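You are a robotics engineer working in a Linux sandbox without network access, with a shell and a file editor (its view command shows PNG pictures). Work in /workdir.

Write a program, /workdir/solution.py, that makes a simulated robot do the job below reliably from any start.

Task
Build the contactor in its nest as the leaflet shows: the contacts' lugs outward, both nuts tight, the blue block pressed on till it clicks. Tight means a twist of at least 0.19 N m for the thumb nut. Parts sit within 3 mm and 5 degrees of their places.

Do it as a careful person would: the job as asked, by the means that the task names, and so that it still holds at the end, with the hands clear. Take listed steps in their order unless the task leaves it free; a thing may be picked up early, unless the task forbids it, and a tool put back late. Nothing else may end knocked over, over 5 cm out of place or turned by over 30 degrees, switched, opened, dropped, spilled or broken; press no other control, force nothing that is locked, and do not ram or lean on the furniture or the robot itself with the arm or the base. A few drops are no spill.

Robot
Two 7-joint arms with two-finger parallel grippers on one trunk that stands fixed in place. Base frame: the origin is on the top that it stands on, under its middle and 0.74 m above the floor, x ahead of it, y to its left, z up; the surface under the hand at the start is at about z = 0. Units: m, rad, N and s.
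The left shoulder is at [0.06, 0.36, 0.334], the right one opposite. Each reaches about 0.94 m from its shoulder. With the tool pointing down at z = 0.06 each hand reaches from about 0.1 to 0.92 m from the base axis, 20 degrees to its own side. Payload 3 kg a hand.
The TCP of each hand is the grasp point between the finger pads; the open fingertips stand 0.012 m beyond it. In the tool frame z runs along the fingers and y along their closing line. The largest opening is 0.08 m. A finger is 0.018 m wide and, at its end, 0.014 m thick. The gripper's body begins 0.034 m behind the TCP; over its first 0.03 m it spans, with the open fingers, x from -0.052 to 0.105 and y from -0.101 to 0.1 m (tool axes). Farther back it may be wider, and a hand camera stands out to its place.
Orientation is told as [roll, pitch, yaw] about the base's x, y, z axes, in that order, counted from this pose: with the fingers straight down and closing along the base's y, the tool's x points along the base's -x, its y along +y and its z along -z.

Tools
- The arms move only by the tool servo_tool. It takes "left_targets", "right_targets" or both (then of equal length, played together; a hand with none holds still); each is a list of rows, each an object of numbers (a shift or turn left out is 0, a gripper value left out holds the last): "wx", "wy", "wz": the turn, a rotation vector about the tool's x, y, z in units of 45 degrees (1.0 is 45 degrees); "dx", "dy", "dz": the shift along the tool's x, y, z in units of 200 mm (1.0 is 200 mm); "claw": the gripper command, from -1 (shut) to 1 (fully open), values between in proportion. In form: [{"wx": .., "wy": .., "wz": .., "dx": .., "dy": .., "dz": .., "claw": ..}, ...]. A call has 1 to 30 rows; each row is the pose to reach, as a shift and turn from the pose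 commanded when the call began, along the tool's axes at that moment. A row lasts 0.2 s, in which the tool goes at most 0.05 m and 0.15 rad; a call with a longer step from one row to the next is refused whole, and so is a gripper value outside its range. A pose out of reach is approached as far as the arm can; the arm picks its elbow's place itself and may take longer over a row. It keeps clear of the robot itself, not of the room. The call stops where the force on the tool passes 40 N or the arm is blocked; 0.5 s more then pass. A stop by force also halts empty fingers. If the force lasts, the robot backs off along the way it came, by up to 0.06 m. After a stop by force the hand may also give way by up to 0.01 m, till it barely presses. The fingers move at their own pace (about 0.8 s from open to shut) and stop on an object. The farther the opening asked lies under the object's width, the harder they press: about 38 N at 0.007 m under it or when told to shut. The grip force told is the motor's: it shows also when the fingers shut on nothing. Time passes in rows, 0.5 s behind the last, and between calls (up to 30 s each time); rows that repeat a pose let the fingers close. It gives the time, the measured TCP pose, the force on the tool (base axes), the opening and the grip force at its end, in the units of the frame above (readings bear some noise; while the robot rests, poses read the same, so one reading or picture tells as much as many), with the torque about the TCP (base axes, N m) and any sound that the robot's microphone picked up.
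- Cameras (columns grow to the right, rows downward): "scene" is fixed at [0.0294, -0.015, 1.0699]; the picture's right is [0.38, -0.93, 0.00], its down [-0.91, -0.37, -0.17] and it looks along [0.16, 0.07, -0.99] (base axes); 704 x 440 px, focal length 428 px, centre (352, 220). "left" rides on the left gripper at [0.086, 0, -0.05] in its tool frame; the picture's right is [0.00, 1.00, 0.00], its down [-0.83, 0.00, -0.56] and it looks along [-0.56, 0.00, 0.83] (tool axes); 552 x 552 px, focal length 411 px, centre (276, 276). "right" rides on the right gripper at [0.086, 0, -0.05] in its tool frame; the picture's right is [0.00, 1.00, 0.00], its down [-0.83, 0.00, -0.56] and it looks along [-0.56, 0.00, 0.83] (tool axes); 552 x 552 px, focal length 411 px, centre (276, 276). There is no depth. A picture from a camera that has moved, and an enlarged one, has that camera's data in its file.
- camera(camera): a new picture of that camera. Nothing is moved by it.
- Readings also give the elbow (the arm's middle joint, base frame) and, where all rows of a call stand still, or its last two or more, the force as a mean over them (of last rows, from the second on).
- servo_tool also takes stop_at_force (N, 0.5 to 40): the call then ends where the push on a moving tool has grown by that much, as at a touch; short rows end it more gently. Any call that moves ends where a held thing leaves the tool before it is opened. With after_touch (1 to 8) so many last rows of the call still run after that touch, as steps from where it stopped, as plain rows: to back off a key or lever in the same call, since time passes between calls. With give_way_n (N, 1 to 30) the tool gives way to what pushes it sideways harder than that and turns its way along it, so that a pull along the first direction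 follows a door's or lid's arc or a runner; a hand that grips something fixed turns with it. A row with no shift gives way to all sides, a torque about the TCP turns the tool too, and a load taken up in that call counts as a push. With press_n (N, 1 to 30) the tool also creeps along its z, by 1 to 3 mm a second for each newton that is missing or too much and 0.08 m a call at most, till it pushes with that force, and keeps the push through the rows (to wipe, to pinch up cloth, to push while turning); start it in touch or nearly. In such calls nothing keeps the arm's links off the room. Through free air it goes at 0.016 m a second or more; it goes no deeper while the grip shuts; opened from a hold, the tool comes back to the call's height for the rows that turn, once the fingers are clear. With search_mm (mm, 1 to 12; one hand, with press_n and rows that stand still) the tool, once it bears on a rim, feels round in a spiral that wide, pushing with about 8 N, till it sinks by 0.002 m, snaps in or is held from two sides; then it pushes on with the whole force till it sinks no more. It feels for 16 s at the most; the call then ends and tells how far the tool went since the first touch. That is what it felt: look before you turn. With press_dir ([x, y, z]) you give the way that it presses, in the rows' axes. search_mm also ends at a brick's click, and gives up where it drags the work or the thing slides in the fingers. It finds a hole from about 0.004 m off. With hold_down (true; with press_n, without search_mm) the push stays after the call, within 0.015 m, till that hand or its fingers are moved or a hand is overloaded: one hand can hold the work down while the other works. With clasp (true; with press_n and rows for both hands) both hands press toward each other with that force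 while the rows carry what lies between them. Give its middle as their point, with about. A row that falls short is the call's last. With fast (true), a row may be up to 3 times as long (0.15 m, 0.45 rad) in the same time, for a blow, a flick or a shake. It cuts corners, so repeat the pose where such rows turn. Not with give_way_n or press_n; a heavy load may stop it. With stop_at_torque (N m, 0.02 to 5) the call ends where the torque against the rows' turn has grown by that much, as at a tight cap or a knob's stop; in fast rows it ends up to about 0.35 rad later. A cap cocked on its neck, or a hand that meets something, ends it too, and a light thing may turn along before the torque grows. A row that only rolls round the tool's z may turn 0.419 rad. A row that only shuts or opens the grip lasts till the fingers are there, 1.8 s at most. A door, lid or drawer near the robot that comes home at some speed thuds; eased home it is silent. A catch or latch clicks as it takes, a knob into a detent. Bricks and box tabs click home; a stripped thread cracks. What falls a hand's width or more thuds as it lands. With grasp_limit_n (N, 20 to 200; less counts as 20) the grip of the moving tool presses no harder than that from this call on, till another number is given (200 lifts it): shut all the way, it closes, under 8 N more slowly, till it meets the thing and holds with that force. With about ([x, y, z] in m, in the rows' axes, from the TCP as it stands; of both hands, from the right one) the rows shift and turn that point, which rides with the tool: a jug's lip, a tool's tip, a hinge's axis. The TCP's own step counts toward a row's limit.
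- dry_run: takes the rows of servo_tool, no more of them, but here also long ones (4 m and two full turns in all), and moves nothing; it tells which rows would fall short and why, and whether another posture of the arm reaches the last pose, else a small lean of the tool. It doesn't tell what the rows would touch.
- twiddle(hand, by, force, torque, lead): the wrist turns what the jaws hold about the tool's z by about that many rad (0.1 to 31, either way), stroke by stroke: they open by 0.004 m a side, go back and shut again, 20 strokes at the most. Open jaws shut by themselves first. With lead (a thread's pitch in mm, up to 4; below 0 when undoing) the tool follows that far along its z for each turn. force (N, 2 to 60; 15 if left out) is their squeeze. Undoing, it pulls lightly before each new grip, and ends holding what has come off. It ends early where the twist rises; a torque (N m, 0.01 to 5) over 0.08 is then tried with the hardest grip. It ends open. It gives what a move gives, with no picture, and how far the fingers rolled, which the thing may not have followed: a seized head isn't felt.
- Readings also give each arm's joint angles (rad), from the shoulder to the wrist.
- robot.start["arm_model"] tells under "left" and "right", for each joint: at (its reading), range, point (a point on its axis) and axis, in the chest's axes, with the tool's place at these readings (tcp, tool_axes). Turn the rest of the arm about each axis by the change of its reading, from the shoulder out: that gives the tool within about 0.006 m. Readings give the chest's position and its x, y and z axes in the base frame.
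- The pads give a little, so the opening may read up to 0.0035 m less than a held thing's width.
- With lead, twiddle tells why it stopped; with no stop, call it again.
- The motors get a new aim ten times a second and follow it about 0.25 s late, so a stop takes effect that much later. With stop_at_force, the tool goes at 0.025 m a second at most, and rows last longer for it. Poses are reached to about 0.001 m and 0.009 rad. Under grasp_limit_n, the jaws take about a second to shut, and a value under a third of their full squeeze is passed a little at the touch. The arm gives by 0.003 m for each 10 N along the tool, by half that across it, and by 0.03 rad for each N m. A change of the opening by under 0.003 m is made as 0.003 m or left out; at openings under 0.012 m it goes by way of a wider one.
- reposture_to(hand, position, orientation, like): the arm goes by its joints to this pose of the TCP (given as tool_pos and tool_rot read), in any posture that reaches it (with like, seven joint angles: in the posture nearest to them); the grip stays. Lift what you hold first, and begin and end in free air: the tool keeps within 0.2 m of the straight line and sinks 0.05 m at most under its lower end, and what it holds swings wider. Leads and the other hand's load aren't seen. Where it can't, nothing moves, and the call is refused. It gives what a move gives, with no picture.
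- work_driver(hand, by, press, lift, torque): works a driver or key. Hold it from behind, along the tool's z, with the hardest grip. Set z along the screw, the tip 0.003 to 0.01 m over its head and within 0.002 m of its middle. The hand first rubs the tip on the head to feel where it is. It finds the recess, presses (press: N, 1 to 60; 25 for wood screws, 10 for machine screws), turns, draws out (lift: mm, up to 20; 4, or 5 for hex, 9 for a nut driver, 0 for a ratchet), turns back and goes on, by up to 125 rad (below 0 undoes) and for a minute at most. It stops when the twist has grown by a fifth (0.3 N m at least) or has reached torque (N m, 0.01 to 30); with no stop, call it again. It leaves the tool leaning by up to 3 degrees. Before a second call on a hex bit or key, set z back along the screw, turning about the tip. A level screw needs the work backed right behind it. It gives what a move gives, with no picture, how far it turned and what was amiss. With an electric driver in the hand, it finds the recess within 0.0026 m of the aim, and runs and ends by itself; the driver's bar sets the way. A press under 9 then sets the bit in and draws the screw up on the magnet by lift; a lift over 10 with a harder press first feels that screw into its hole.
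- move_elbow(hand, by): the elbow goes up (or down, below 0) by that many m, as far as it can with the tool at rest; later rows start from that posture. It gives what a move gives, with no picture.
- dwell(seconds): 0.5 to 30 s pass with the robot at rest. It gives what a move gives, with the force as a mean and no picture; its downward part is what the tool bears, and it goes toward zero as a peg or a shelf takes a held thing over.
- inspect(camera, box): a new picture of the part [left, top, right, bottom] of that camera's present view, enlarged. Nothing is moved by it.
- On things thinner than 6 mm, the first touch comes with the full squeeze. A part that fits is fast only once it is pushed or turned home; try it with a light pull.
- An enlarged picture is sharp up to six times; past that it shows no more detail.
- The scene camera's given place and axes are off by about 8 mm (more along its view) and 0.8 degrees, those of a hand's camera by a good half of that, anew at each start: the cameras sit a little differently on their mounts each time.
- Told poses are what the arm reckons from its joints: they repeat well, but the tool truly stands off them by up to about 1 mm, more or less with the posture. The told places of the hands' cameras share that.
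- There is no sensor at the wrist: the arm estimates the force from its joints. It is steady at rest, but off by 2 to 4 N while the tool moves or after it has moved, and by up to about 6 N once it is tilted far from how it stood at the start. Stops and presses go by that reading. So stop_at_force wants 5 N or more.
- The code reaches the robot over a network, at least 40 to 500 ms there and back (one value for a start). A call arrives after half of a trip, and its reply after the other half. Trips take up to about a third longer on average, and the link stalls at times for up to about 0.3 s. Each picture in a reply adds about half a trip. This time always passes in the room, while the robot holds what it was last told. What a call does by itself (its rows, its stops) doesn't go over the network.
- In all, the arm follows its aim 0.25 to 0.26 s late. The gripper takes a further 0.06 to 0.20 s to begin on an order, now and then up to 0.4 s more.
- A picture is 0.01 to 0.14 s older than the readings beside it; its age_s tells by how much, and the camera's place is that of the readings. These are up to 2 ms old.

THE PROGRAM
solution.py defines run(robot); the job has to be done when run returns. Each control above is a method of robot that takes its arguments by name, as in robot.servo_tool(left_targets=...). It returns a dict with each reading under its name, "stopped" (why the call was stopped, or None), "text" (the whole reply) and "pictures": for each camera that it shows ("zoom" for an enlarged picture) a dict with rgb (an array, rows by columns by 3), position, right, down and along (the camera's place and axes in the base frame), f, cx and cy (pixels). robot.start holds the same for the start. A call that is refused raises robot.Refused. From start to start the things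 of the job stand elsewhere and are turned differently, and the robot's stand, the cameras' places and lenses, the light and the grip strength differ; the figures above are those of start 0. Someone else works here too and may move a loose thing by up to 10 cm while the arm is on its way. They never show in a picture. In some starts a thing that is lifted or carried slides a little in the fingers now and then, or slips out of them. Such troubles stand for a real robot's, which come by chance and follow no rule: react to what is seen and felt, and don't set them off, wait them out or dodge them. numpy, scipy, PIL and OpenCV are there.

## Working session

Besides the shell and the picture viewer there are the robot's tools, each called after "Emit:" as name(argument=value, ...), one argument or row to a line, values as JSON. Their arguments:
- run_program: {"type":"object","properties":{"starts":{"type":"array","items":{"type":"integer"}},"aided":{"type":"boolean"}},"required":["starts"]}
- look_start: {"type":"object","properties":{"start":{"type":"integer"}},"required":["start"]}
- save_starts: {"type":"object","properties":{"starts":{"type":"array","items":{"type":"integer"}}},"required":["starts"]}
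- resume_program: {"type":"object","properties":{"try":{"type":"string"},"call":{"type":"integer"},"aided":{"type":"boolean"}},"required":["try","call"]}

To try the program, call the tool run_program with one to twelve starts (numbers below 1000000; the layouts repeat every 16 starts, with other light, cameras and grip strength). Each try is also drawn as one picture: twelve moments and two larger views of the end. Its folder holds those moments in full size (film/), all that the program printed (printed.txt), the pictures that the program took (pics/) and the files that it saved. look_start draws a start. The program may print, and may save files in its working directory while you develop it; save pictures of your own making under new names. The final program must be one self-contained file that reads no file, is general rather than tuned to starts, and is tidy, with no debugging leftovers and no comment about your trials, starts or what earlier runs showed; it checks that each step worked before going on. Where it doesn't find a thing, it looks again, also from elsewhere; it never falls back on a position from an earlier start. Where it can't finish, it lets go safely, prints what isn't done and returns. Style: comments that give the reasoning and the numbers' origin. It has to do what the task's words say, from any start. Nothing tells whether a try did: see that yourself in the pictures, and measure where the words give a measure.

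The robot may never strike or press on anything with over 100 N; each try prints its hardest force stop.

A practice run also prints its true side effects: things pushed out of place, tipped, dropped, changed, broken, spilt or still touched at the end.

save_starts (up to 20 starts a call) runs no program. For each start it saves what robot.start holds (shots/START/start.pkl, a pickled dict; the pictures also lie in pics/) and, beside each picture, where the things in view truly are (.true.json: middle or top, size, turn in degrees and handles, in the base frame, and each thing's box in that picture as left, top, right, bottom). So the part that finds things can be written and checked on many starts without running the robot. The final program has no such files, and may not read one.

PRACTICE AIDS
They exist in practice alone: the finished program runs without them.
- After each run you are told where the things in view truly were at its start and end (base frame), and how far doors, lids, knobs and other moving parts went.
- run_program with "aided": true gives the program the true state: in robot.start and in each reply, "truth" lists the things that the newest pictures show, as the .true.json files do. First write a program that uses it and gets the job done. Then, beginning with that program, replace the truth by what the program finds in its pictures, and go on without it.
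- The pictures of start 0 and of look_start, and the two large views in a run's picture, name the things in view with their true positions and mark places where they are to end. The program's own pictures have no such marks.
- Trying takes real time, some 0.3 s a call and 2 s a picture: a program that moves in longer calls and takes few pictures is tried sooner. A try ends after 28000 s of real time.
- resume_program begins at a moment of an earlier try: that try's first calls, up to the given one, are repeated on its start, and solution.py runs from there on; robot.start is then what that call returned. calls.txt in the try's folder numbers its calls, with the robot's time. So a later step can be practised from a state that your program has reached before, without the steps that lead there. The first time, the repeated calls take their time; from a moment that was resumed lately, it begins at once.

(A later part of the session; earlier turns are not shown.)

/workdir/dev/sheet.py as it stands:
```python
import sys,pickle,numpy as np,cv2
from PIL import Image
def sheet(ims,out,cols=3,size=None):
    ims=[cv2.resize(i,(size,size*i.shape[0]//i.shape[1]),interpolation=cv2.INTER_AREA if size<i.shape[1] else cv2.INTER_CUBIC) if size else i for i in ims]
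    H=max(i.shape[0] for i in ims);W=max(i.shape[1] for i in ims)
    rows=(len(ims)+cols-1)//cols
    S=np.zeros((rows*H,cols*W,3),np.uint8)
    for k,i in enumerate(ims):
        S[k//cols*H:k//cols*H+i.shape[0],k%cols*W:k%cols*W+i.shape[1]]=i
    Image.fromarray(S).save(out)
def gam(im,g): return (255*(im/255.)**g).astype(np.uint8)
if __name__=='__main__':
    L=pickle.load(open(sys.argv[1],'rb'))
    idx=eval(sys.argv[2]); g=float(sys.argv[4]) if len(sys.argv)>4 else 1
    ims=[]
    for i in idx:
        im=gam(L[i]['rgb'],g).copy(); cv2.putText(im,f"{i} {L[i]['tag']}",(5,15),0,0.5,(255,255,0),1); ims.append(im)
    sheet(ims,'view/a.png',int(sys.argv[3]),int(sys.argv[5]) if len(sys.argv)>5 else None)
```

```bash
cd /workdir && cat src/50_arm* src/60_room* src/70_plan*
```

```text
# -------------------------------------------------------------------- arms
# The hand's frame is the tool's, turned over so that z points up the hand.  An
# upright hand is then flat(x, y, z, yaw), and yaw tells where its camera is.

CAMERA = pose((0.086, 0, 0.05), turn(y=34.28 * DEG) @ np.array([[0, -1, 0], [-1, 0, 0], [0, 0, -1]]))
ROW_UNITS = np.array([0.2, -0.2, -0.2, 45 * DEG, -45 * DEG, -45 * DEG])
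WIDE = 80
# The force reading is off by up to 4 N in motion, so a lighter touch would be a false alarm.
TOUCH = 6
# The arms' feet and the camera's post, as x, y and the radius within which dry runs let no part of a hand come.
PILLARS = np.array([(0.06, 0.36, 0.097), (0.06, -0.36, 0.097), (0, 0, 0.024)])
BULK = skin(palm_model()[:7] + finger_model(30), 30)


@lru_cache(None)
def finger_shape(opening):
    """What the fingers hide in a picture; a little bulkier than they are."""
    return Shape(finger_model(opening, 1.5), 50)


def between(start, goal, stride=0.047, swing=0.14):
    """Poses on the straight way to goal, no farther apart than a row may go."""
    step = untwist(inv(start) @ goal)
    count = max(1, int(np.ceil(max(norm(step[:3]) / stride, norm(step[3:]) / swing))))
    return [start @ twist(step * (i + 1) / count) for i in range(count)]


def off_pillars(poses, points):
    """For each pose, how far these points of the hand keep from the pillars."""
    places = points @ poses[:, :2, :3].transpose(0, 2, 1) + poses[:, None, :2, 3]
    return (norm(places[:, :, None] - PILLARS[:, :2], axis=3) - PILLARS[:, 2]).min((1, 2))


class Arm:
    def __init__(self, robot, hand):
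        self.robot, self.hand, self.side = robot, hand, 1 if hand == "left" else -1
        self.reply = robot.start
        self.shoulder = np.add(robot.start["chest position"], robot.start["arm_model"][hand]["point"][1])
        self.aim = self.told()          # the pose last commanded, from which rows count
        self.mount = np.eye(4)          # how the camera truly sits, against how it is told to
        self.slack = np.eye(4)          # what the last look at the frame said the told pose is off by
        # High over its own side: out of the other arm's way, and of its camera's.
        self.home = flat(0.4, 0.38 * self.side, 0.68, np.pi)
        self.parked = False
        self.sounds = []

    def read(self, name):
        return self.reply[f"{self.hand}_{name}"]

    def told(self):
        axes = Rotation.from_euler("xyz", self.read("tool_rot")).as_matrix() @ turn(z=np.pi)
        return pose(self.read("tool_pos"), axes)

    @property
    def opening(self):
        return self.read("opening") / MM

    def steps(self, poses):
        """Shifts and turns from the present aim; a turn counts on past half a circle, as the robot takes it."""
        steps = [np.zeros(6)]
        for T in poses:
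            step = untwist(inv(self.aim) @ T)
            other = np.r_[step[:3], step[3:] - 2 * np.pi * unit(step[3:])]
            steps.append(min(step, other, key=lambda choice: norm(choice - steps[-1])))
        return np.array(steps)

    def rows(self, poses, opening=None):
        claw = {} if opening is None else {"claw": float(np.clip(2 * opening / WIDE - 1, -1, 1))}
        return {f"{self.hand}_targets": [dict(zip(("dx", "dy", "dz", "wx", "wy", "wz"), step.tolist()), **claw)
                                         for step in self.steps(poses)[1:] / ROW_UNITS]}

    def call(self, tool, **arguments):
        try:
            self.reply = getattr(self.robot, tool)(**arguments)
        except self.robot.Refused as refusal:
            raise Trouble(f"the {self.hand} arm refused {tool}: {refusal}") from refusal

    def servo(self, poses, opening=None, **options):
        """Plays rows; gives why they were stopped, or None."""
        self.call("servo_tool", **self.rows(poses, opening), **options)
        self.parked = False
        self.sounds.append(str(self.reply.get("heard")))
        stopped, short = self.reply["stopped"], "out of reach" in self.reply["text"]
        self.aim = self.told() if stopped or short else poses[-1]
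        return stopped or ("it fell short" if short and self.miss(poses[-1]) > 5 else None)

    def miss(self, T):
        """How far the hand is off a pose, in mm; 0.6 degrees count as one."""
        step = untwist(inv(T) @ self.told())
        return max(norm(step[:3]) / MM, norm(step[3:]) / (0.6 * DEG))

    def move(self, waypoints, opening=None, stride=0.047, **options):
        poses = [T for a, b in zip([self.aim, *waypoints], waypoints) for T in between(a, b, stride)]
        poses.append(poses[-1])         # a row to settle in, as a picture often follows
        while poses:
            fitting = norm(np.diff(self.steps(poses[:30])[:, 3:], axis=0), axis=1) < 0.149
            count = int(np.cumprod(fitting).sum())
            stopped, poses = self.servo(poses[:count], opening, **options), poses[count:]
            if stopped:
                raise Trouble(f"the {self.hand} arm stopped on its way: {stopped}")
        if self.miss(self.aim) > 1.7:       # it lags where a joint has far to go
            self.servo([self.aim] * 5)

    def rise(self, height, stride=0.047):
        """Goes up; where the robot itself is in the way, up and away from it."""
        place = self.aim[:2, 3]
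        away = unit(place - min(PILLARS[:, :2], key=lambda pillar: norm(place - pillar)))
        goals = [flat(*drift * away, height) @ self.aim for drift in (0, 0.012, 0.025, 0.05)]
        near = off_pillars(self.aim[None], BULK)[0] < 0.08
        self.move([next((goal for goal in goals if near and self.can(between(self.aim, goal, 0.02))), goals[0])], stride=stride)

    def feel(self, goal, stride=1.6 * MM, force=TOUCH):
        """Goes slowly to goal; gives why it stopped before, or None."""
        poses = between(self.aim, goal, stride, 0.04)
        for first in range(0, len(poses), 30):
            stopped = self.servo(poses[first:first + 30], stop_at_force=force)
            if stopped:
                return stopped
        return None

    def corrected(self, now, wanted):
        """The aim that takes the hand from where it is seen to where it is wanted.

        The motors' aims lie on a grid of 1 mm and half a degree, so only whole steps tell truly.
        """
        shift = np.round((wanted[:3, 3] - now[:3, 3]) / MM) * MM
        swing = np.round(untwist(wanted @ inv(now))[3:] / (0.5 * DEG)) * 0.5 * DEG
        return pose(self.aim[:3, 3] + shift, turn(*swing) @ self.aim[:3, :3])

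    def grip(self, opening):
        self.servo([self.aim], opening)

    def push(self, force):
        """Presses down, and eases off again by as much as the arm gave: 0.3 mm for each newton."""
        resting = self.read("wrist_force")[2]
        self.servo([self.aim] * 15, press_n=force)
        self.aim = self.told()
        self.servo([raised(self.aim, max(0.0, self.read("wrist_force")[2] - resting) * 0.3 * MM)] * 3)
        self.aim = self.told()

    def screw(self, angle, torque, squeeze):
        """Turns a nut on an M5 stud (pitch 0.8 mm); says whether the twist rose to this torque."""
        self.call("twiddle", hand=self.hand, by=angle, force=squeeze, torque=torque, lead=np.copysign(0.8, angle))
        self.aim = self.told()
        return "rose to the torque" in str(self.reply["stopped"])

    def can(self, poses):
        """Asks the robot whether the arm can follow these poses without meeting its limits or itself."""
        try:
            return f"{self.hand} hand would fall short" not in self.robot.dry_run(**self.rows(poses))
        except self.robot.Refused:
            return False

    def unwind(self):
        """At home the arm takes its plain posture again, so that its elbow cannot drift from job to job."""
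        self.call("reposture_to", hand=self.hand, position=self.home[:3, 3].tolist(), orientation=[0, 0, 0],
                  like=[-0.03, -0.45, 0, 1.6, 0, 1.99, -0.05])
        self.aim, self.parked = self.told(), True

    def view(self, picture):
        view = View(picture, self.mount)
        view.arm = self
        view.fingers = [Thing("fingers", self.seen(view), shape=finger_shape(round(self.opening)))]
        return view

    def seen(self, view):
        """The hand's pose in a view; the camera's pose is told more steadily than the tool's."""
        return view.T @ inv(CAMERA @ self.mount)

    def look(self):
        return self.view(self.robot.camera(camera=self.hand)["pictures"][self.hand])

    def look_closely(self):
        """The whole view at twice the size, put together from its enlarged quarters."""
        tiles = [[self.robot.inspect(camera=self.hand, box=[x, y, x + 276, y + 276])["pictures"]["zoom"]
                  for x in (0, 276)] for y in (0, 276)]
        return self.view({**tiles[0][0], "rgb": np.vstack([np.hstack([tile["rgb"] for tile in row]) for row in tiles])})

    def wrists(self, poses):
        """Where the wrist joint is for these poses, and the last joint's angle from the middle of its range."""
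        ahead, up, place = poses[:, :3, 0], poses[:, :3, 2], poses[:, :3, 3]
        inward = unit(np.cross(up, np.cross(self.shoulder - place, up)))
        roll = self.side * np.arctan2((np.cross(inward, ahead) * up).sum(1), (inward * ahead).sum(1))
        return place + 0.207 * up + 0.088 * inward, wrap(roll + 0.785)

    def undersides(self, poses):
        """Points 70 mm under the middle of the wrist and of the forearm, which bulges some 80 mm to its side."""
        wrists = self.wrists(poses)[0]
        upward = unit(self.shoulder + (0, 0, 0.35) - wrists)
        across = unit(np.cross(poses[:, :3, 2], wrists - poses[:, :3, 3]))
        return np.array([wrists + a * across + b * upward for a in span(2, 0.04) for b in (0, 0.06, 0.12)]) - (0, 0, 0.07)

    def strain(self, poses):
        """How near each pose is to the arm's limits, or to the robot itself: 0 is easy, 1 is the limit.

        By the arm's model the wrist is 0.19 to 0.72 m from the shoulder, and rolls 2.86 rad either way.
        """
        poses = np.array(poses)
        wrists, roll = self.wrists(poses)
        stretch = abs(norm(wrists - self.shoulder, axis=1) - 0.456) / 0.25
        return np.max([stretch, abs(roll) / 2.75, 1 - off_pillars(poses, BULK) / 0.2], axis=0)


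# ------------------------------------------------------ room for the hands

PALM = np.vstack([skin(palm_model()[:6], 8), skin(palm_model()[6:], 20)])


@lru_cache(None)
def finger_skin(opening):
    return skin(finger_model(opening), 3)


class Relief:
    """The height of all that stands on the mat, on a grid of 1 mm.

    What clears it at some pose also clears it all the way straight up from there.
    """
    FIRST, SIZE = np.array([-0.25, -0.9]), np.array([1150, 1800])
    # Side margins in mm for the fingers and for the rest of the hand: ample, fair, and the least.
    MARGINS = ((3, 12), (2, 7), (1, 4))

    def __init__(self, things):
        layers = []
        for thing in things:
            for hull in thing.shape.hulls:
                low, high = carry(thing.T, hull).reshape(2, -1, 3)
                steps = 30 if thing.kind == "leaflet" else 1
                for i in range(steps):
                    layers.append(np.vstack([low + (high - low) * k / steps for k in (i, i + 1)]))
        heights = np.zeros(self.SIZE[::-1], np.float32)
        for layer in sorted(layers, key=lambda layer: layer[:, 2].max()):
            fill(heights, [(layer[:, :2] - self.FIRST) / MM], float(layer[:, 2].max()))
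        self.grown = {0: heights}

    def under(self, points, margin=0):
        if margin not in self.grown:
            kernel = disc(margin) if margin < 10 else np.ones((2 * margin - 3,) * 2, np.uint8)
            self.grown[margin] = cv2.dilate(self.grown[0], kernel)
        cells = np.clip(np.round((points[..., :2] - self.FIRST) / MM).astype(int), 0, self.SIZE - 1)
        return self.grown[margin][cells[..., 1], cells[..., 0]]

    def gap(self, points, margin):
        return (points[..., 2] - self.under(points, margin)).min()

    def tightness(self, arm, T, opening):
        """0 where the hand has ample room, 2 where it has the least that will do, None where it has not."""
        fingers, palm = carry(T, finger_skin(round(opening))), carry(T, PALM)
        if self.gap(arm.undersides(T[None]), 45) < 0:
            return None
        level = None
        for i, (near, far) in reversed(list(enumerate(self.MARGINS))):
            if self.gap(fingers, near) < 0.5 * MM or self.gap(palm, far) < 0.7 * far * MM:
                break
            level = i
        return level

    def route(self, arm, start, goal, load=None):
        """Waypoints from start to goal: up, across as low as is safe, and down.  None where there is no way.

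        load is points of a held part, in the hand's frame.
        """
        hand = np.vstack([finger_skin(WIDE)[::5], finger_skin(0)[::5], PALM[::3]] + ([] if load is None else [load]))
        first, last = (Rotation.from_matrix(T[:3, :3]).as_euler("ZYX") for T in (start, goal))
        spin = wrap(last[0] - first[0])
        middle = (start[:2, 3] + goal[:2, 3]) / 2
        outward, ahead = unit(middle - arm.shoulder[:2]), unit((0.35, 0) - middle)
        for bow, sweep in itertools.product((0 * ahead, 0.06 * outward, 0.1 * ahead, 0.15 * outward, 0.2 * ahead,
                                             0.3 * outward), (spin, spin - np.copysign(2 * np.pi, spin))):
            count = int(max((norm(goal[:2, 3] - start[:2, 3]) + 3 * norm(bow)) / 0.04, abs(sweep) / 0.125,
                            norm(last[1:] - first[1:]) / 0.06)) + 2
            shares = np.linspace(0, 1, count)[:, None]
            angles = first + shares * np.r_[sweep, last[1:] - first[1:]]
            places = start[:2, 3] + shares * (goal[:2, 3] - start[:2, 3]) + np.sin(np.pi * shares) * bow
            across = [pose((*place, 0), axes) for place, axes in zip(places, Rotation.from_euler("ZYX", angles).as_matrix())]
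            # The arm cuts corners by some 15 mm at full speed.
            safe = max(20 * MM - self.gap(np.array([carry(T, hand) for T in across]), 22),
                       10 * MM - self.gap(arm.undersides(np.array(across)), 45))
            heights = np.maximum(safe, start[2, 3] + shares[:, 0] * (goal[2, 3] - start[2, 3]))
            across = [raised(T, z) for T, z in zip(across, heights)]
            way = [across[0], *across, across[-1], goal]
            # Where an end of the way is strained, or near a pillar, the rest of it may be as much so.
            strains, rooms = arm.strain([start, *way]), off_pillars(np.array([start, *way]), hand)
            if (safe < 0.5 and strains.max() <= max(0.93, *(strains[[0, -1]] + 0.025))
                    and rooms.min() >= min(0.005, *(rooms[[0, -1]] - 0.005))):
                return way
        return None


def thinned(way):
    """Enough of a route's waypoints for a dry run."""
    return way[1:-2:max(1, (len(way) + 2) // 6)] + way[-2:]


# --------------------------------------------------------- seats and grips

# Each step of the leaflet: the part; what it is set on; how high over its seat it first meets a pin or
# wall, and how high it is clear of all near it (mm); and its seats in the frame (x, y, z in mm, and degrees).
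Step = namedtuple("Step", "kind base entry clear seats")
STEPS = [
    Step("coil", "frame", 34, 48, [(0, 0, 12, 0)]),
    Step("spring", "frame", 6, 22, [(0, 0, 39.9, 0)]),
    Step("carrier", "frame", 5, 68, [(0, 0, 54.5, 0)]),
    Step("rail", "frame", 8, 34, [(0, y, 66, 0) for y in (-30, 30)]),
    Step("contact", "rail", 12, 28, [(x, y, 75.9, yaw) for y, yaw in ((-30, 0), (30, 180)) for x in (-30, 0, 30)]),
    Step("bridge", "carrier", 11.5, 26, [(x, 0, 82.9, 0) for x in (-30, 0, 30)]),
    Step("chute", "frame", 44, 58, [(0, 0, 75.9, 0)]),
    Step("nut", "frame", 12, 26, [(x, 0, 107.8, 0) for x in (-58, 58)]),
    Step("block", "chute", 7, 24, [(0, 0, 107.8, 0)]),
]
STEP_OF = {step.kind: step for step in STEPS}

# Where a part is pinched: x and y on the part, the closing line's direction (degrees), the width
# there, and the heights of the fingertips and of the top of the pinched faces.  The first list
# leaves room for the fingers at the seat, the best first; the second is only good for fetching.
PINCHES = {
    "coil": ([(0, 0, 90, 42, 21, 28), (6, 0, 90, 42, 22, 28)], []),
    "spring": ([(0, 0, 90, 31.6, 4, 14)], []),
    "carrier": ([(0, 0, 90, 17.8, 16, 28)], [(0, 0, 0, 73.8, 16, 28), (30, 0, 90, 17.8, 16, 28), (30, 0, 0, 5, 30, 38)]),
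    # Across its width a finger would land on the carrier, so a rail goes by its outer studs.
    "rail": ([(0, 0, 0, 65, 15, 21)], [(x, 0, 90, 25.9, 3, 10) for x in (0, 30, 55)] + [(30, 0, 0, 5, 15, 21)]),
    # The lug is the only grip that leaves room for the neighbours; the tips stay over the stud.
    "contact": ([(0, -16.5, 90, 2.9, 12, 19)], [(0, -14, 0, 20.8, 2.5, 19)]),
    "bridge": ([(0, 0, 90, 45.8, 5, 11), (0, 0, 0, 15.8, 5.5, 11), (0, 13, 0, 15.8, 5.5, 11)], []),
    "chute": ([(0, 0, 90, 49.9, 22, 32)], [(55, 0, 90, 49.9, 15, 32), (0, 0, 0, 22, 33, 39)]),
    "nut": ([(0, 0, 90, 24.4, 6, 14)], []),
    "block": ([(0, 0, 90, 32, 12, 26), (0, 0, 0, 39.8, 12, 26)], []),
}
# Leans of the hand about its closing line; below 0 the camera goes up.  Steep ones reach in by an arm's foot.
LEANS = (0, -15, 15, -30, 27, -40, -48, -55, -60)
# How far a part may be let slide down its stud or post where the fingers cannot follow, in mm.
DROPS = {"coil": (0, 2), "contact": (1, 2.5), "bridge": (1, 2.5, 4.5, 6.5)}

# The most that a hand can lean either way with its fingertips near the mat.  A part that is turned
# through the 80 degrees between them is well past its tipping point, and falls the rest of the way.
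TURN_OVER = {30: -50, -50: 30}

# T: the hand's pose in the part's frame.  leaves: the part's pose over a spot as it is let go there.
# rest: how it then lies.
Grip = namedtuple("Grip", "T width opening cost leaves rest")
# target: the part's pose at the end.  drop: how far over its seat it is let go; None where it goes on the mat.
Plan = namedtuple("Plan", "arm part grip target drop", defaults=(None, None))


def symmetries(kind):
    return [flat(yaw=angle * DEG) for angle in range(0, 360, PERIODS[kind] or 20)]


def pinching(lean, tips):
    """A leaning hand with its pads' middle (8 mm past the TCP) over the origin, and its fingertips' height (mm).

    They are as low as asked, unless that would bring the palm within 4 mm of the mat.
    """
    axes = turn(y=lean * DEG)
    corner = 12 * axes[2, 2] + 9 * abs(axes[0, 2])
    height = max(tips + corner, 4 - (PALM @ axes[2]).min() / MM)
    return pose(np.array([8 * axes[0, 2], 0, height]) * MM, axes), height - corner


def jaws_for(width):
    """Under 12 mm the jaws would go by way of a wider opening anyway."""
    return min(WIDE, max(15, width + 10))


@lru_cache(None)
def upright_grips(kind, fetching):
    """All grips on an upright part; for fetching the hand may also lean, about its closing line."""
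    seating, others = PINCHES[kind]
    found = {}
    for rank, (x, y, line, width, tips, top) in enumerate(seating + others * fetching):
        for lean in LEANS if fetching else (0,):
            hand, lowest = pinching(lean, tips)
            for twin, side in itertools.product(symmetries(kind), BOTH) if lowest <= top - 5 else ():
                T = twin @ flat(x * MM, y * MM, 0, (line + 90 * side) * DEG) @ hand
                grip = Grip(T, width, jaws_for(width), 0.6 * rank + abs(lean) / 20, np.eye(4), 0)
                found[(np.round(T, 4) + 0.0).tobytes()] = grip
    return list(found.values())


@lru_cache(None)
def fallen_grips(kind, number):
    """Grips on a fallen part: those that can turn it back, and dearer ones that can only fetch it."""
    rest, found = rests(kind)[number], []
    twins = symmetries(kind) if abs(rest.T[2, 2]) > 0.95 else [np.eye(4)]
    for side, lean in itertools.product(BOTH, (*TURN_OVER, 0, -15, 15, -30)):
        heading = flat(*rest.point[:2] * MM, 0, np.arctan2(*rest.axis[1::-1]) + side * 90 * DEG)
        T = inv(rest.T) @ heading @ pinching(lean, max(2.5, rest.point[2] - 8))[0]
        cost, leaves, after = 6 + abs(lean) / 20, rest.T, number
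        if lean in TURN_OVER and (TURN_OVER[lean] - lean) * (heading[:3, 1] @ rest.axis) < 0:
            hand = heading @ pinching(TURN_OVER[lean], 2.5)[0]
            leaves = grounded(kind, (hand @ inv(T))[:3, :3])
            cost, leaves, after = 0, raised(leaves, max(0.0, (hand - leaves @ T)[2, 3])), rest.back
        found += [Grip(twin @ T, rest.width, jaws_for(rest.width), cost, leaves @ inv(twin), after) for twin in twins]
    return found


def grips(part, fetching=True):
    """Only an upright part can go straight to its seat."""
    if part.rest():
        return fallen_grips(part.kind, part.rest()) * fetching
    return upright_grips(part.kind, fetching)


def strain_cost(strain):
    """Near the limit it rises steeply, as a dry run is then likely to fail."""
    return 1.5 * strain ** 4 + 80 * max(0.0, strain - 0.93)


def picks(relief, arm, T, choice):
    """The grips that an arm has reach and room for on a part at T, each with its cost."""
    if not choice:
        return
    hands = np.array([T @ grip.T for grip in choice])
    strains = np.maximum(arm.strain(hands), arm.strain(raised(hands, 0.045)))
    for grip, hand, strain in zip(choice, hands, strains):
        tightness = relief.tightness(arm, hand, grip.opening) if strain <= 1 else None
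        if tightness is not None:
            yield grip.cost + tightness + strain_cost(strain), grip


def seatings(relief, arm, kind, grip, seat):
    """The ways to set a part that is held by this grip on a seat, each with its cost, pose and drop."""
    for twin in symmetries(kind):
        hand = seat @ twin @ grip.T
        strain = arm.strain([hand, raised(hand, 0.08)]).max()
        for drop in DROPS.get(kind, (0,)) if strain <= 1 else ():
            tightness = relief.tightness(arm, raised(hand, drop * MM), release(grip))
            if tightness is not None:
                yield tightness + 0.5 * drop + strain_cost(strain), seat @ twin, drop * MM
                break


def release(grip):
    return min(grip.opening, max(13, grip.width + 6))


def direct_plans(relief, arm, part, seats):
    """Plans that take a part straight to one of these seats, each with its cost."""
    for cost, grip in picks(relief, arm, part.T, grips(part, False)):
        for seat in seats:
            for more, target, drop in seatings(relief, arm, part.kind, grip, seat):
                spin = abs(wrap(yaw_of(target) - yaw_of(part.T)))
                yield cost + more + 0.2 * spin, Plan(arm, part, grip, target, drop)


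def first(plans):
    return next((plan for plan in plans if plan), None)


def cheapest(rated, count=None):
    return [plan for _, plan in sorted(rated, key=rating_of)[:count]]


def free_spots(relief, kind, near, shunned):
    """Poses on bare mat between the arms' feet, where the mat is sure to be: roomy and near ones first.

    shunned lists places to keep away from, each with its distance.
    """
    x, y = np.meshgrid(np.arange(0.12, 0.5, 0.02), np.arange(-0.32, 0.33, 0.02))
    spots = np.c_[x.ravel(), y.ravel()]
    for place, distance in shunned:
        spots = spots[norm(spots - place[:2], axis=1) > distance]
    cells = np.round((spots - relief.FIRST) / MM).astype(int)
    room = cv2.distanceTransform(np.uint8(relief.grown[0] == 0), cv2.DIST_L2, 3)[cells[:, 1], cells[:, 0]] * MM
    shape = SHAPES[kind]
    order = np.argsort(0.1 * norm(spots - near[:2], axis=1) - np.minimum(room, 0.05 + shape.high[0]))
    poses = (flat(*spots[i], 0, angle * DEG) for i in order[:120:4] for angle in range(0, 360, 30))
    return [T for T in poses if relief.under(carry(T, shape.points[::4]), 12).max() == 0]
```

```bash
cd /workdir && cat src/80_bench*; cat dev/wrap.py dev/h.py dev/lg.sh dev/c.sh dev/ed.py
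```

```text
# --------------------------------------------------- knowing what is where

DOWN = -34.28 * DEG         # the lean at which a hand's camera looks straight down
# Where the camera goes to survey the mat: x, y and height.  The first four cover it;
# the rest see past the arms' feet, the post and the frame, and out to the arms' reach.
STATIONS = [(0.28, 0.45, 0.55), (0.28, 0.15, 0.55), (0.28, -0.15, 0.55), (0.28, -0.45, 0.55),
            (0.16, -0.1, 0.42), (0.45, -0.15, 0.5), (0.45, -0.6, 0.5), (0.16, -0.65, 0.5),
            (0.16, 0.1, 0.42), (0.45, 0.15, 0.5), (0.45, 0.6, 0.5), (0.16, 0.65, 0.5)]


def viewpoint(point, yaw, distance, lean=0.0):
    """The hand's pose from which its camera looks at a point."""
    axes = turn(z=yaw) @ turn(y=lean)
    return pose(point - axes @ (CAMERA[:3, 3] + distance * CAMERA[:3, 2]), axes)


class Bench:
    """What stands where, and the ways of the arms among it."""

    def __init__(self, robot):
        self.robot = robot
        self.arms = [Arm(robot, hand) for hand in ("left", "right")]
        self.frame = self.nest = self.leaflet = None
        self.loose, self.placed = [], []
        self.fallen = set()     # the kinds of which a part may lie another way up

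    @property
    def assembly(self):
        return [self.frame, self.nest, *self.placed] if self.frame else []

    @property
    def fixed(self):
        return self.assembly + [self.leaflet] * bool(self.leaflet)

    def relief(self):
        return Relief(self.fixed + self.loose)

    def wanted(self):
        """How many of each kind have still to be built in."""
        return Counter({step.kind: len(step.seats) for step in STEPS}) - Counter(part.kind for part in self.placed)

    def missing(self):
        return self.wanted() - Counter(part.kind for part in self.loose)

    def travel(self, arm, goal, opening=None, load=None, relief=None):
        """Takes the hand to goal by a clear way, if there is one that the arm can follow."""
        self.clear_for(arm)
        way = (relief or self.relief()).route(arm, arm.aim, goal, load)
        if way is None or not arm.can(thinned(way)):
            return False
        arm.move(way, opening)
        return True

    def park(self, arm):
        if not arm.parked:
            way = self.relief().route(arm, arm.aim, arm.home)
            if way is not None and arm.can(thinned(way)):
                arm.move(way)
            else:       # going by its joints, the hand may sink 0.05 m; the leaflet is 0.27 m high
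                arm.rise(max(0.0, 0.4 - arm.aim[2, 3]))
            arm.unwind()

    def clear_for(self, arm):
        for other in self.arms:
            if other is not arm:
                self.park(other)

    def survey(self, stations):
        for x, y, height in stations:
            arm = self.arms[y < 0]
            if self.travel(arm, viewpoint((x, y, 0), np.pi, height, DOWN), WIDE):
                yield arm.look_closely()

    def take_stock(self):
        """Finds the frame and the leaflet, gauges the cameras on the frame, and then finds the parts."""
        for arm in self.arms:
            arm.rise(max(0.0, 0.4 - arm.aim[2, 3]))
            arm.unwind()
        views, stands = [], []
        for view in self.survey(STATIONS):
            views.append(view)
            stands += find(view, ["stand"], [])
            self.leaflet = find_leaflet(views) if len(views) >= 4 else None
            if self.leaflet and max(stands, key=rating_of, default=(0,))[0] > 0.45:
                break
        else:
            raise Trouble("the frame or the leaflet is not to be seen")
        T = max(stands, key=rating_of)[1].T
        self.frame, self.nest = Thing("frame", T), Thing("nest", T)
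        for arm in reversed(self.arms):
            self.gauge(arm)
        for view in views:
            view.T = view.told @ view.arm.mount
        self.leaflet = find_leaflet(views) or self.leaflet
        fit(views, {self.leaflet: spread(4, 4, 0, 0, 0, 1.5)}, reaches=(8, 6, 4, 3))
        self.merge(found for view in views for found in find(view, self.wanted(), self.fixed))
        self.search(self.wanted(), STATIONS[4:])

    def gauge(self, arm):
        """Measures how the camera truly sits on the hand, from views of the frame from all round."""
        middle = carry(self.frame.T, (0, 0, 0.04))
        outward = np.r_[unit(middle[:2] - arm.shoulder[:2]), 0]
        relief, views = self.relief(), []
        for roll, distance in ((80, 0.33), (10, 0.26), (-70, 0.33), (-150, 0.26)):
            yaw = np.arctan2(-outward[1], -outward[0]) + arm.side * roll * DEG
            for shift, more in itertools.product((0, 0.05, 0.1), (0, 0.06)):
                T = viewpoint(middle + shift * outward, yaw, distance + more)
                if arm.strain([T])[0] < 1 and relief.tightness(arm, T, WIDE) == 0 and self.travel(arm, T, WIDE, None, relief):
                    views.append(arm.look())
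                    break
        stand = Thing("stand", self.frame.T)
        mount, sureness = calibrated(views, stand)
        if sureness < 0.45:
            raise Trouble(f"the {arm.hand} camera could not be gauged on the frame")
        arm.mount = arm.mount @ mount
        self.frame.T = self.nest.T = stand.T
        fit(views, {self.frame: spread(0.7, 0.7, 0, 0, 0, 0.7), self.nest: spread(0.7, 0.7, 0, 0, 0, 0.7)})

    def merge(self, finds):
        """Adds the best rated finds to the loose parts; a second find in the same place is the same part."""
        for rating, part in sorted(finds, key=rating_of, reverse=True):
            middle = carry(part.T, part.shape.middle)
            near = any(other.shape.near(carry(inv(other.T), middle), 6 * MM) for other in self.loose)
            if not near and (rating > 0.6 or rating > 0.45 and part.kind in self.missing()):
                self.loose.append(part)

    def note(self, view, held=()):
        """Brings the loose parts up to date with a picture: forgets those that are gone, adds those that have come."""
        around, doubted = [*self.fixed, *held], []
        signs = evidence(view, around)
        for part in [part for part in self.loose if view.inside(view.project(part.corners())).all() and not part.perched()]:
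            trial = Thing(part.kind, part.T)
            sureness = settle(view, trial, around + [other for other in self.loose if other is not part], 5)
            filled, _, colour = likeness(view, trial, signs)
            if filled > 0.75 and colour > 0.5 and sureness > 0.4:
                part.T = trial.T if MM * view.scale(part.T[:3, 3]) > 1.2 else part.T
            elif np.mean(signs[silhouette(view, [part]) > 0] == 0) < 0.15:      # not merely hidden
                self.loose.remove(part)
                doubted += [part] * bool(likeness(view, part, signs)[0] > 0.2)
        self.merge(find(view, self.wanted(), around + self.loose, self.fallen))
        # Where something still stands and nothing better was found, the old part is kept.
        self.merge((0.5, part) for part in doubted)

    def reconsider(self, view, part):
        """Judges anew, from close by, which way up a part lies."""
        others = [*self.fixed, *(other for other in self.loose if other is not part)]
        for rating, thing in find(view, [part.kind], others, self.fallen):
            change = inv(part.T) @ thing.T
            turned = min(norm(untwist(change @ twin)[3:]) for twin in symmetries(part.kind)) > 15 * DEG
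            if rating > 0.6 and turned and part.shape.near(carry(change, part.shape.middle), 6 * MM):
                part.T = thing.T

    def search(self, kinds, stations=STATIONS):
        """Looks over the mat till no part of these kinds is missing; says whether that came about."""
        looks = self.survey(stations)
        while set(kinds) & set(self.missing()):
            view = next(looks, None)
            if view is None:
                return False
            self.note(view)
        return True

    def register(self, view, held=()):
        """Corrects a view by the assembly, so that it tells places on the frame truly; gives the assembly's support."""
        told, riders, landmarks = view.T, [*view.fingers, *held], self.assembly
        inside, everything = [inv(told) @ thing.T for thing in riders], [*landmarks, *held]
        # The arm stands off its told pose by a few millimetres, differently in each posture.
        play = spread(1.5, 1.5, 1.5, 0.12, 0.12, 0.12)

        def place(T):
            view.T = T
            for thing, relative in zip(riders, inside):
                thing.T = T @ relative

        def aligned(T):
            place(T)
            fit([view], dict.fromkeys(landmarks), held, (2.5, 1.8, 1.2, 0.9), play)
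            marks = np.concatenate([borne_out(view, thing, everything) for thing in landmarks])
            return marks.sum() / max(len(marks), 100), view.T

        sureness, T = aligned(view.arm.slack @ told)
        if sureness < 0.65:
            place(told)
            plainest = max(landmarks, key=lambda thing: len(view.visible(thing, everything)))
            poses = plainest.T @ lattice(span(5, 1.3), span(5, 1.3), span(1, 2), 0, 0, 0)
            sighting = best_fit(view, plainest, poses, play, [thing for thing in everything if thing is not plainest], 0.7)[1]
            sureness, T = max((sureness, T), aligned(plainest.T @ inv(sighting) @ told), key=rating_of)
        if sureness > 0.45:
            place(T)
            settled = {part: spread(0.3, 0.3, 0.2, 0.2, 0.2, 0.3) for part in self.placed}
            fit([view], {self.frame: None, self.nest: spread(0.3, 0.3, 0, 0, 0, 0.2), **settled}, held,
                (1.2, 0.9, 0.7, 0.5), play)
            view.arm.slack = view.T @ inv(told)
        place(view.arm.slack @ told)
        return sureness




# ======================= DEV WRAPPER (not part of the final program) =======================
import pickle, time, traceback, os, sys
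DEV = dict(resume=None, stop=None)
class Proxy:
    def __init__(s, r): s._r = r; s.n = 0; s.start = r.start; s.Refused = r.Refused; s.pics = 2
    def __getattr__(s, k):
        f = getattr(s._r, k)
        def g(**kw):
            s.n += 1
            r = f(**kw)
            if k in ('camera', 'inspect'): s.pics += 1
            if r.get('stopped'): LOG(f'   [{k} stopped: {r["stopped"][:90]}]')
            for key in r:
                if 'sound' in key.lower() or 'hear' in key.lower(): LOG('   [sound]', key, r[key])
            if k == 'servo_tool' and 'out of reach' in r['text']: LOG('   [reach]', [l for l in r['text'].splitlines() if 'out of reach' in l][0][40:200])
            if k == 'dry_run':
                bad = [v for kk, v in r.items() if 'fall short' in kk]
                if bad: LOG('   [dry]', str(bad[0])[:95])
            return r
        return g
P = None; _log = None; REC = []
def LOG(*a):
    _log.write(f'{P.n:4d} ' + ' '.join(str(x) for x in a) + '\n'); _log.flush()
_print = print
def print(*a):
    _print(*a); LOG('>>', *a)
def f6(T): return ' '.join(f'{v:.1f}' for v in untwist(T) / spread(1, 1, 1, 1, 1, 1))
def p3(T): return f'({T[0,3]*1e3:.0f},{T[1,3]*1e3:.0f},{T[2,3]*1e3:.0f}) {yaw_of(T)/DEG:.0f}d' + (f' tilt {tilt_of(T)/DEG:.0f}' if tilt_of(T) > 0.03 else '')
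def hook(cls, name, after=None, before=None):
    f = getattr(cls, name)
    def g(self, *a, **k):
        if before: before(self, *a, **k)
        r = f(self, *a, **k)
        if after: after(self, r, *a, **k)
        return r
    setattr(cls, name, g)
def rec(job, view, extra=(), tag=''):
    REC.append(dict(call=view.call, pic=view.pic, hand=view.arm.hand, T=view.T, tag=tag, opening=view.arm.opening, fingers=view.fingers[0].T,
                    things=[(t.kind, t.T) for t in [*extra, *job.fixed, *job.loose]], n=len(extra)))
def _v(arm, view, *a): view.call = P.n; view.pic = P.pics
hook(Arm, 'view', _v)
hook(Bench, 'gauge', lambda j, r, arm: LOG('gauge', arm.hand, f6(arm.mount), 'frame', f6(j.frame.T), 'nest', f6(inv(j.frame.T) @ j.nest.T)))
hook(Bench, 'take_stock', lambda j, r: LOG('stock', 'leaflet', p3(j.leaflet.T), 'missing', dict(j.missing()), len(j.loose), [(t.kind, p3(t.T)) for t in j.loose]))
def _n0(j, view, *a): j._before = list(j.loose)
def _n1(j, r, view, *a):
    for t in j._before:
        if t not in j.loose: LOG('   gone', t.kind, p3(t.T), 'pic', view.pic)
    for t in j.loose:
        if t not in j._before: LOG('   new', t.kind, p3(t.T), 'rest', t.rest(), 'pic', view.pic)
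    rec(j, view, tag='note')
hook(Bench, 'note', _n1, _n0)
_imp = imprint_of
def imprint_of(view, part, others):
    LOG('   took', f6(inv(view.arm.seen(view)) @ part.T @ JOB.plan.grip.T), 'z %.1f sup %.2f open %.1f pic %d' % (part.T[2, 3] * 1e3, support(view, part, others), view.arm.opening, view.pic)); rec(JOB, view, [part], 'held')
    return _imp(view, part, others)
def _held(j, part, view):
    LOG('   held', f6(j.inside @ j.plan.grip.T), 'sup %.2f open %.1f pic %d' % (support(view, part, j.assembly), view.arm.opening, view.pic)); rec(j, view, [part], 'held')
hook(Job, 'held', _held)
hook(Bench, 'register', lambda j, r, view, held=(): (rec(j, view, held, 'reg'), setattr(j, '_sup', r), r < 0.6 and LOG('   poor reg %.2f pic %d' % (r, view.pic))))
hook(Job, 'compare', lambda j, r, plan: LOG('      off', f6(inv(r[2] @ j.inside) @ r[1] @ j.inside), 'frame sup %.2f' % j._sup, 'F', plan.arm.read('wrist_force')))
hook(Job, 'approach', before=lambda j, p: LOG('PICK', p.part.kind, p.arm.hand, p3(p.part.T), 'w', p.grip.width, 'hand', p3(p.part.T @ p.grip.T), '->',
     p3(inv(j.frame.T) @ p.target) if p.drop is not None else 'MAT ' + p3(p.target), 'drop', p.drop, 'rest', p.part.rest(), p.grip.rest))
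def checkpoint(j, *a):
    if j.plan: return
    state = dict(arms=[{k: v for k, v in a.__dict__.items() if k != 'robot'} for a in j.arms], 
                 **{k: [{kk: vv for kk, vv in t.__dict__.items() if kk != 'shape'} for t in (getattr(j, k) if k in ('loose', 'placed') else [getattr(j, k)])] for k in ('frame', 'nest', 'leaflet', 'loose', 'placed')})
    for a in state['arms']: a['reply'] = {k: v for k, v in a['reply'].items() if k != 'pictures'}
    os.makedirs('state', exist_ok=True); pickle.dump(state, open(f'state/{P.n}.pkl', 'wb')); LOG('checkpoint', 'cpu %.0f' % time.process_time())
    if DEV['stop'] and DEV['stop'](j): raise SystemExit
hook(Job, 'next_plan', before=checkpoint)
def _sits(j, r, plan, heights):
    T = max(r[1], key=rating_of)[1] if len(heights) > 5 else r[1][0][1]
    LOG('   SITS', plan.part.kind, f6(inv(plan.target) @ T), 'sup', *('%.2f' % s for s, _ in r[1]), 'pic', r[0].pic); rec(j, r[0], [Thing(plan.part.kind, T)], 'sits')
hook(Job, 'sitting', _sits)
hook(Job, 'lower', lambda j, r, plan, goal: LOG('   left %.1f' % (r * 1e3)))
hook(Arm, 'servo', lambda a, r, poses, *k, **kw: (r == 'it fell short' or not r and a.miss(a.aim) > 1.7 and not kw.get('press_n')) and LOG('   short', f6(inv(poses[-1]) @ a.told()), 'at', p3(a.told()), a.read('joint angles')))
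hook(Job, 'recover', before=lambda j: LOG('RECOVER at', p3(j.plan.arm.aim), 'gripping', j.gripping()))
hook(Bench, 'reconsider', lambda j, r, view, part: LOG('   reconsider', part.kind, 'rest', part.rest(), 'pic', view.pic))
hook(Arm, 'screw', lambda a, r, *k: LOG('   screw', k, r, a.reply.get('fingers rolled'), 'z %.1f' % (a.aim[2, 3] * 1e3)))
def restore(j, state):
    for a, d in zip(j.arms, state['arms']): a.__dict__.update(d)
    def thing(d):
        t = Thing(d['kind'], d['T']); t.__dict__.update(d); return t
    for k in ('frame', 'nest', 'leaflet'): setattr(j, k, thing(state[k][0]))
    for k in ('loose', 'placed'): setattr(j, k, [thing(d) for d in state[k]])
def run(robot):
    global P, _log, JOB
    P = Proxy(robot); _log = open('dev.log', 'w'); t0 = time.time()
    if DEV['resume']:
        P.start = pickle.load(open('/workdir/shots/0/start.pkl', 'rb'))
    job = JOB = Job(P)
    if DEV['resume']: restore(job, pickle.load(open(DEV['resume'], 'rb')))
    try:
        try: job.work(); print('BUILT')
        except Trouble as t: print('NOT FINISHED', t)
        job.withdraw()
    except SystemExit: pass
    except Exception: print(''.join(l for l in traceback.format_exc().splitlines(True)[-14:] if '~~' not in l and 'f(self' not in l and ', in g' not in l))
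    pickle.dump(REC, open('rec.pkl', 'wb')); LOG('END real %.0f cpu %.0f' % (time.time() - t0, time.process_time()))
# dev helper: loads the current sources
import glob,sys,pickle,json,time,os
sys.path.insert(0,'/workdir/dev')
for _f in sorted(glob.glob('/workdir/src/*.py')): exec(compile(open(_f).read(),_f,'exec'))
from sheet import sheet,gam
from PIL import Image
np.set_printoptions(precision=3,suppress=True,linewidth=200)
def loadpic(path):
    p=json.load(open(path[:-4]+'.json')); p['rgb']=np.array(Image.open(path).convert('RGB')); return p
def draw(view,things,others=(),im=None,k=1,col=(255,0,255)):
    if im is None: im=cv2.resize(gam(view.rgb,0.7),None,fx=k,fy=k,interpolation=cv2.INTER_CUBIC)
    for t in things:
        keep=view.visible(t,[*things,*others])
        if len(keep):
            px=view.measure(t,keep,1)[1]
            for p in ((px+0.5)*k-0.5).round().astype(int):
                if 0<=p[0]<im.shape[1] and 0<=p[1]<im.shape[0]: im[p[1],p[0]]=col
    return im
def pp(T): 
    return f"({T[0,3]*1e3:.1f},{T[1,3]*1e3:.1f},{T[2,3]*1e3:.1f}) yaw {yaw_of(T)/DEG:.1f} tilt {tilt_of(T)/DEG:.1f}"
def recview(run,r):
    fs=sorted(glob.glob(f'{run}/pics/*.png'),key=lambda f:int(os.path.basename(f).split('_')[0]))
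    v=View(loadpic(fs[r['pic']-(0 if glob.glob(f'{run}/pics/000_scene.png') else 2)])); v.T=r['T']
    v.fingers=[Thing('fingers',r['fingers'],None,finger_shape(round(r['opening'])))]; return v
def f6(T): return ' '.join(f'{v:.1f}' for v in untwist(T) / spread(1, 1, 1, 1, 1, 1))
#!/bin/bash
# lg.sh RUN [pattern to drop]: compact dev log
f=/workdir/runs/$1/dev.log
grep -v "${2:-checkpoint}" $f | grep -v '^ *File\|^    [a-z(]\|^$' | sed 's/\[servo_tool stopped: stopped in row \([0-9]*\) ([a-z]* hand): the force on the tool changed.*/[touch \1]/; s/  */ /g' | cut -c1-${W:-170}
#!/bin/bash
# c.sh RUN pattern before after [nth]
n=$(grep -n "$2" /workdir/runs/$1/dev.log | sed -n "${5:-1}p" | cut -d: -f1)
sed -n "$((n-$3)),$((n+$4))p" /workdir/runs/$1/dev.log | grep -v checkpoint | sed 's/\[servo_tool stopped: stopped in row \([0-9]*\) ([a-z]* hand): the force on the tool changed.*/[touch \1]/; s/  */ /g; s/frame sup//' | cut -c1-${W:-160}; echo
import glob
def sub(old,new,count=1):
    hits=[f for f in sorted(glob.glob('/workdir/src/*.py'))+['/workdir/dev/wrap.py'] if old in open(f).read()]
    assert len(hits)==1,(len(hits),old[:80])
    s=open(hits[0]).read(); assert count==0 or s.count(old)==count,(s.count(old),old[:80])
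    open(hits[0],'w').write(s.replace(old,new))
def block(start,end,new):
    "replaces from start up to (not including) end"
    hits=[f for f in sorted(glob.glob('/workdir/src/*.py'))+['/workdir/dev/wrap.py'] if start in open(f).read()]
    assert len(hits)==1,(len(hits),start)
    s=open(hits[0]).read(); assert s.count(start)==1,start; i=s.index(start); j=s.index(end,i+len(start)) if end else len(s)
    open(hits[0],'w').write(s[:i]+new+s[j:])
```

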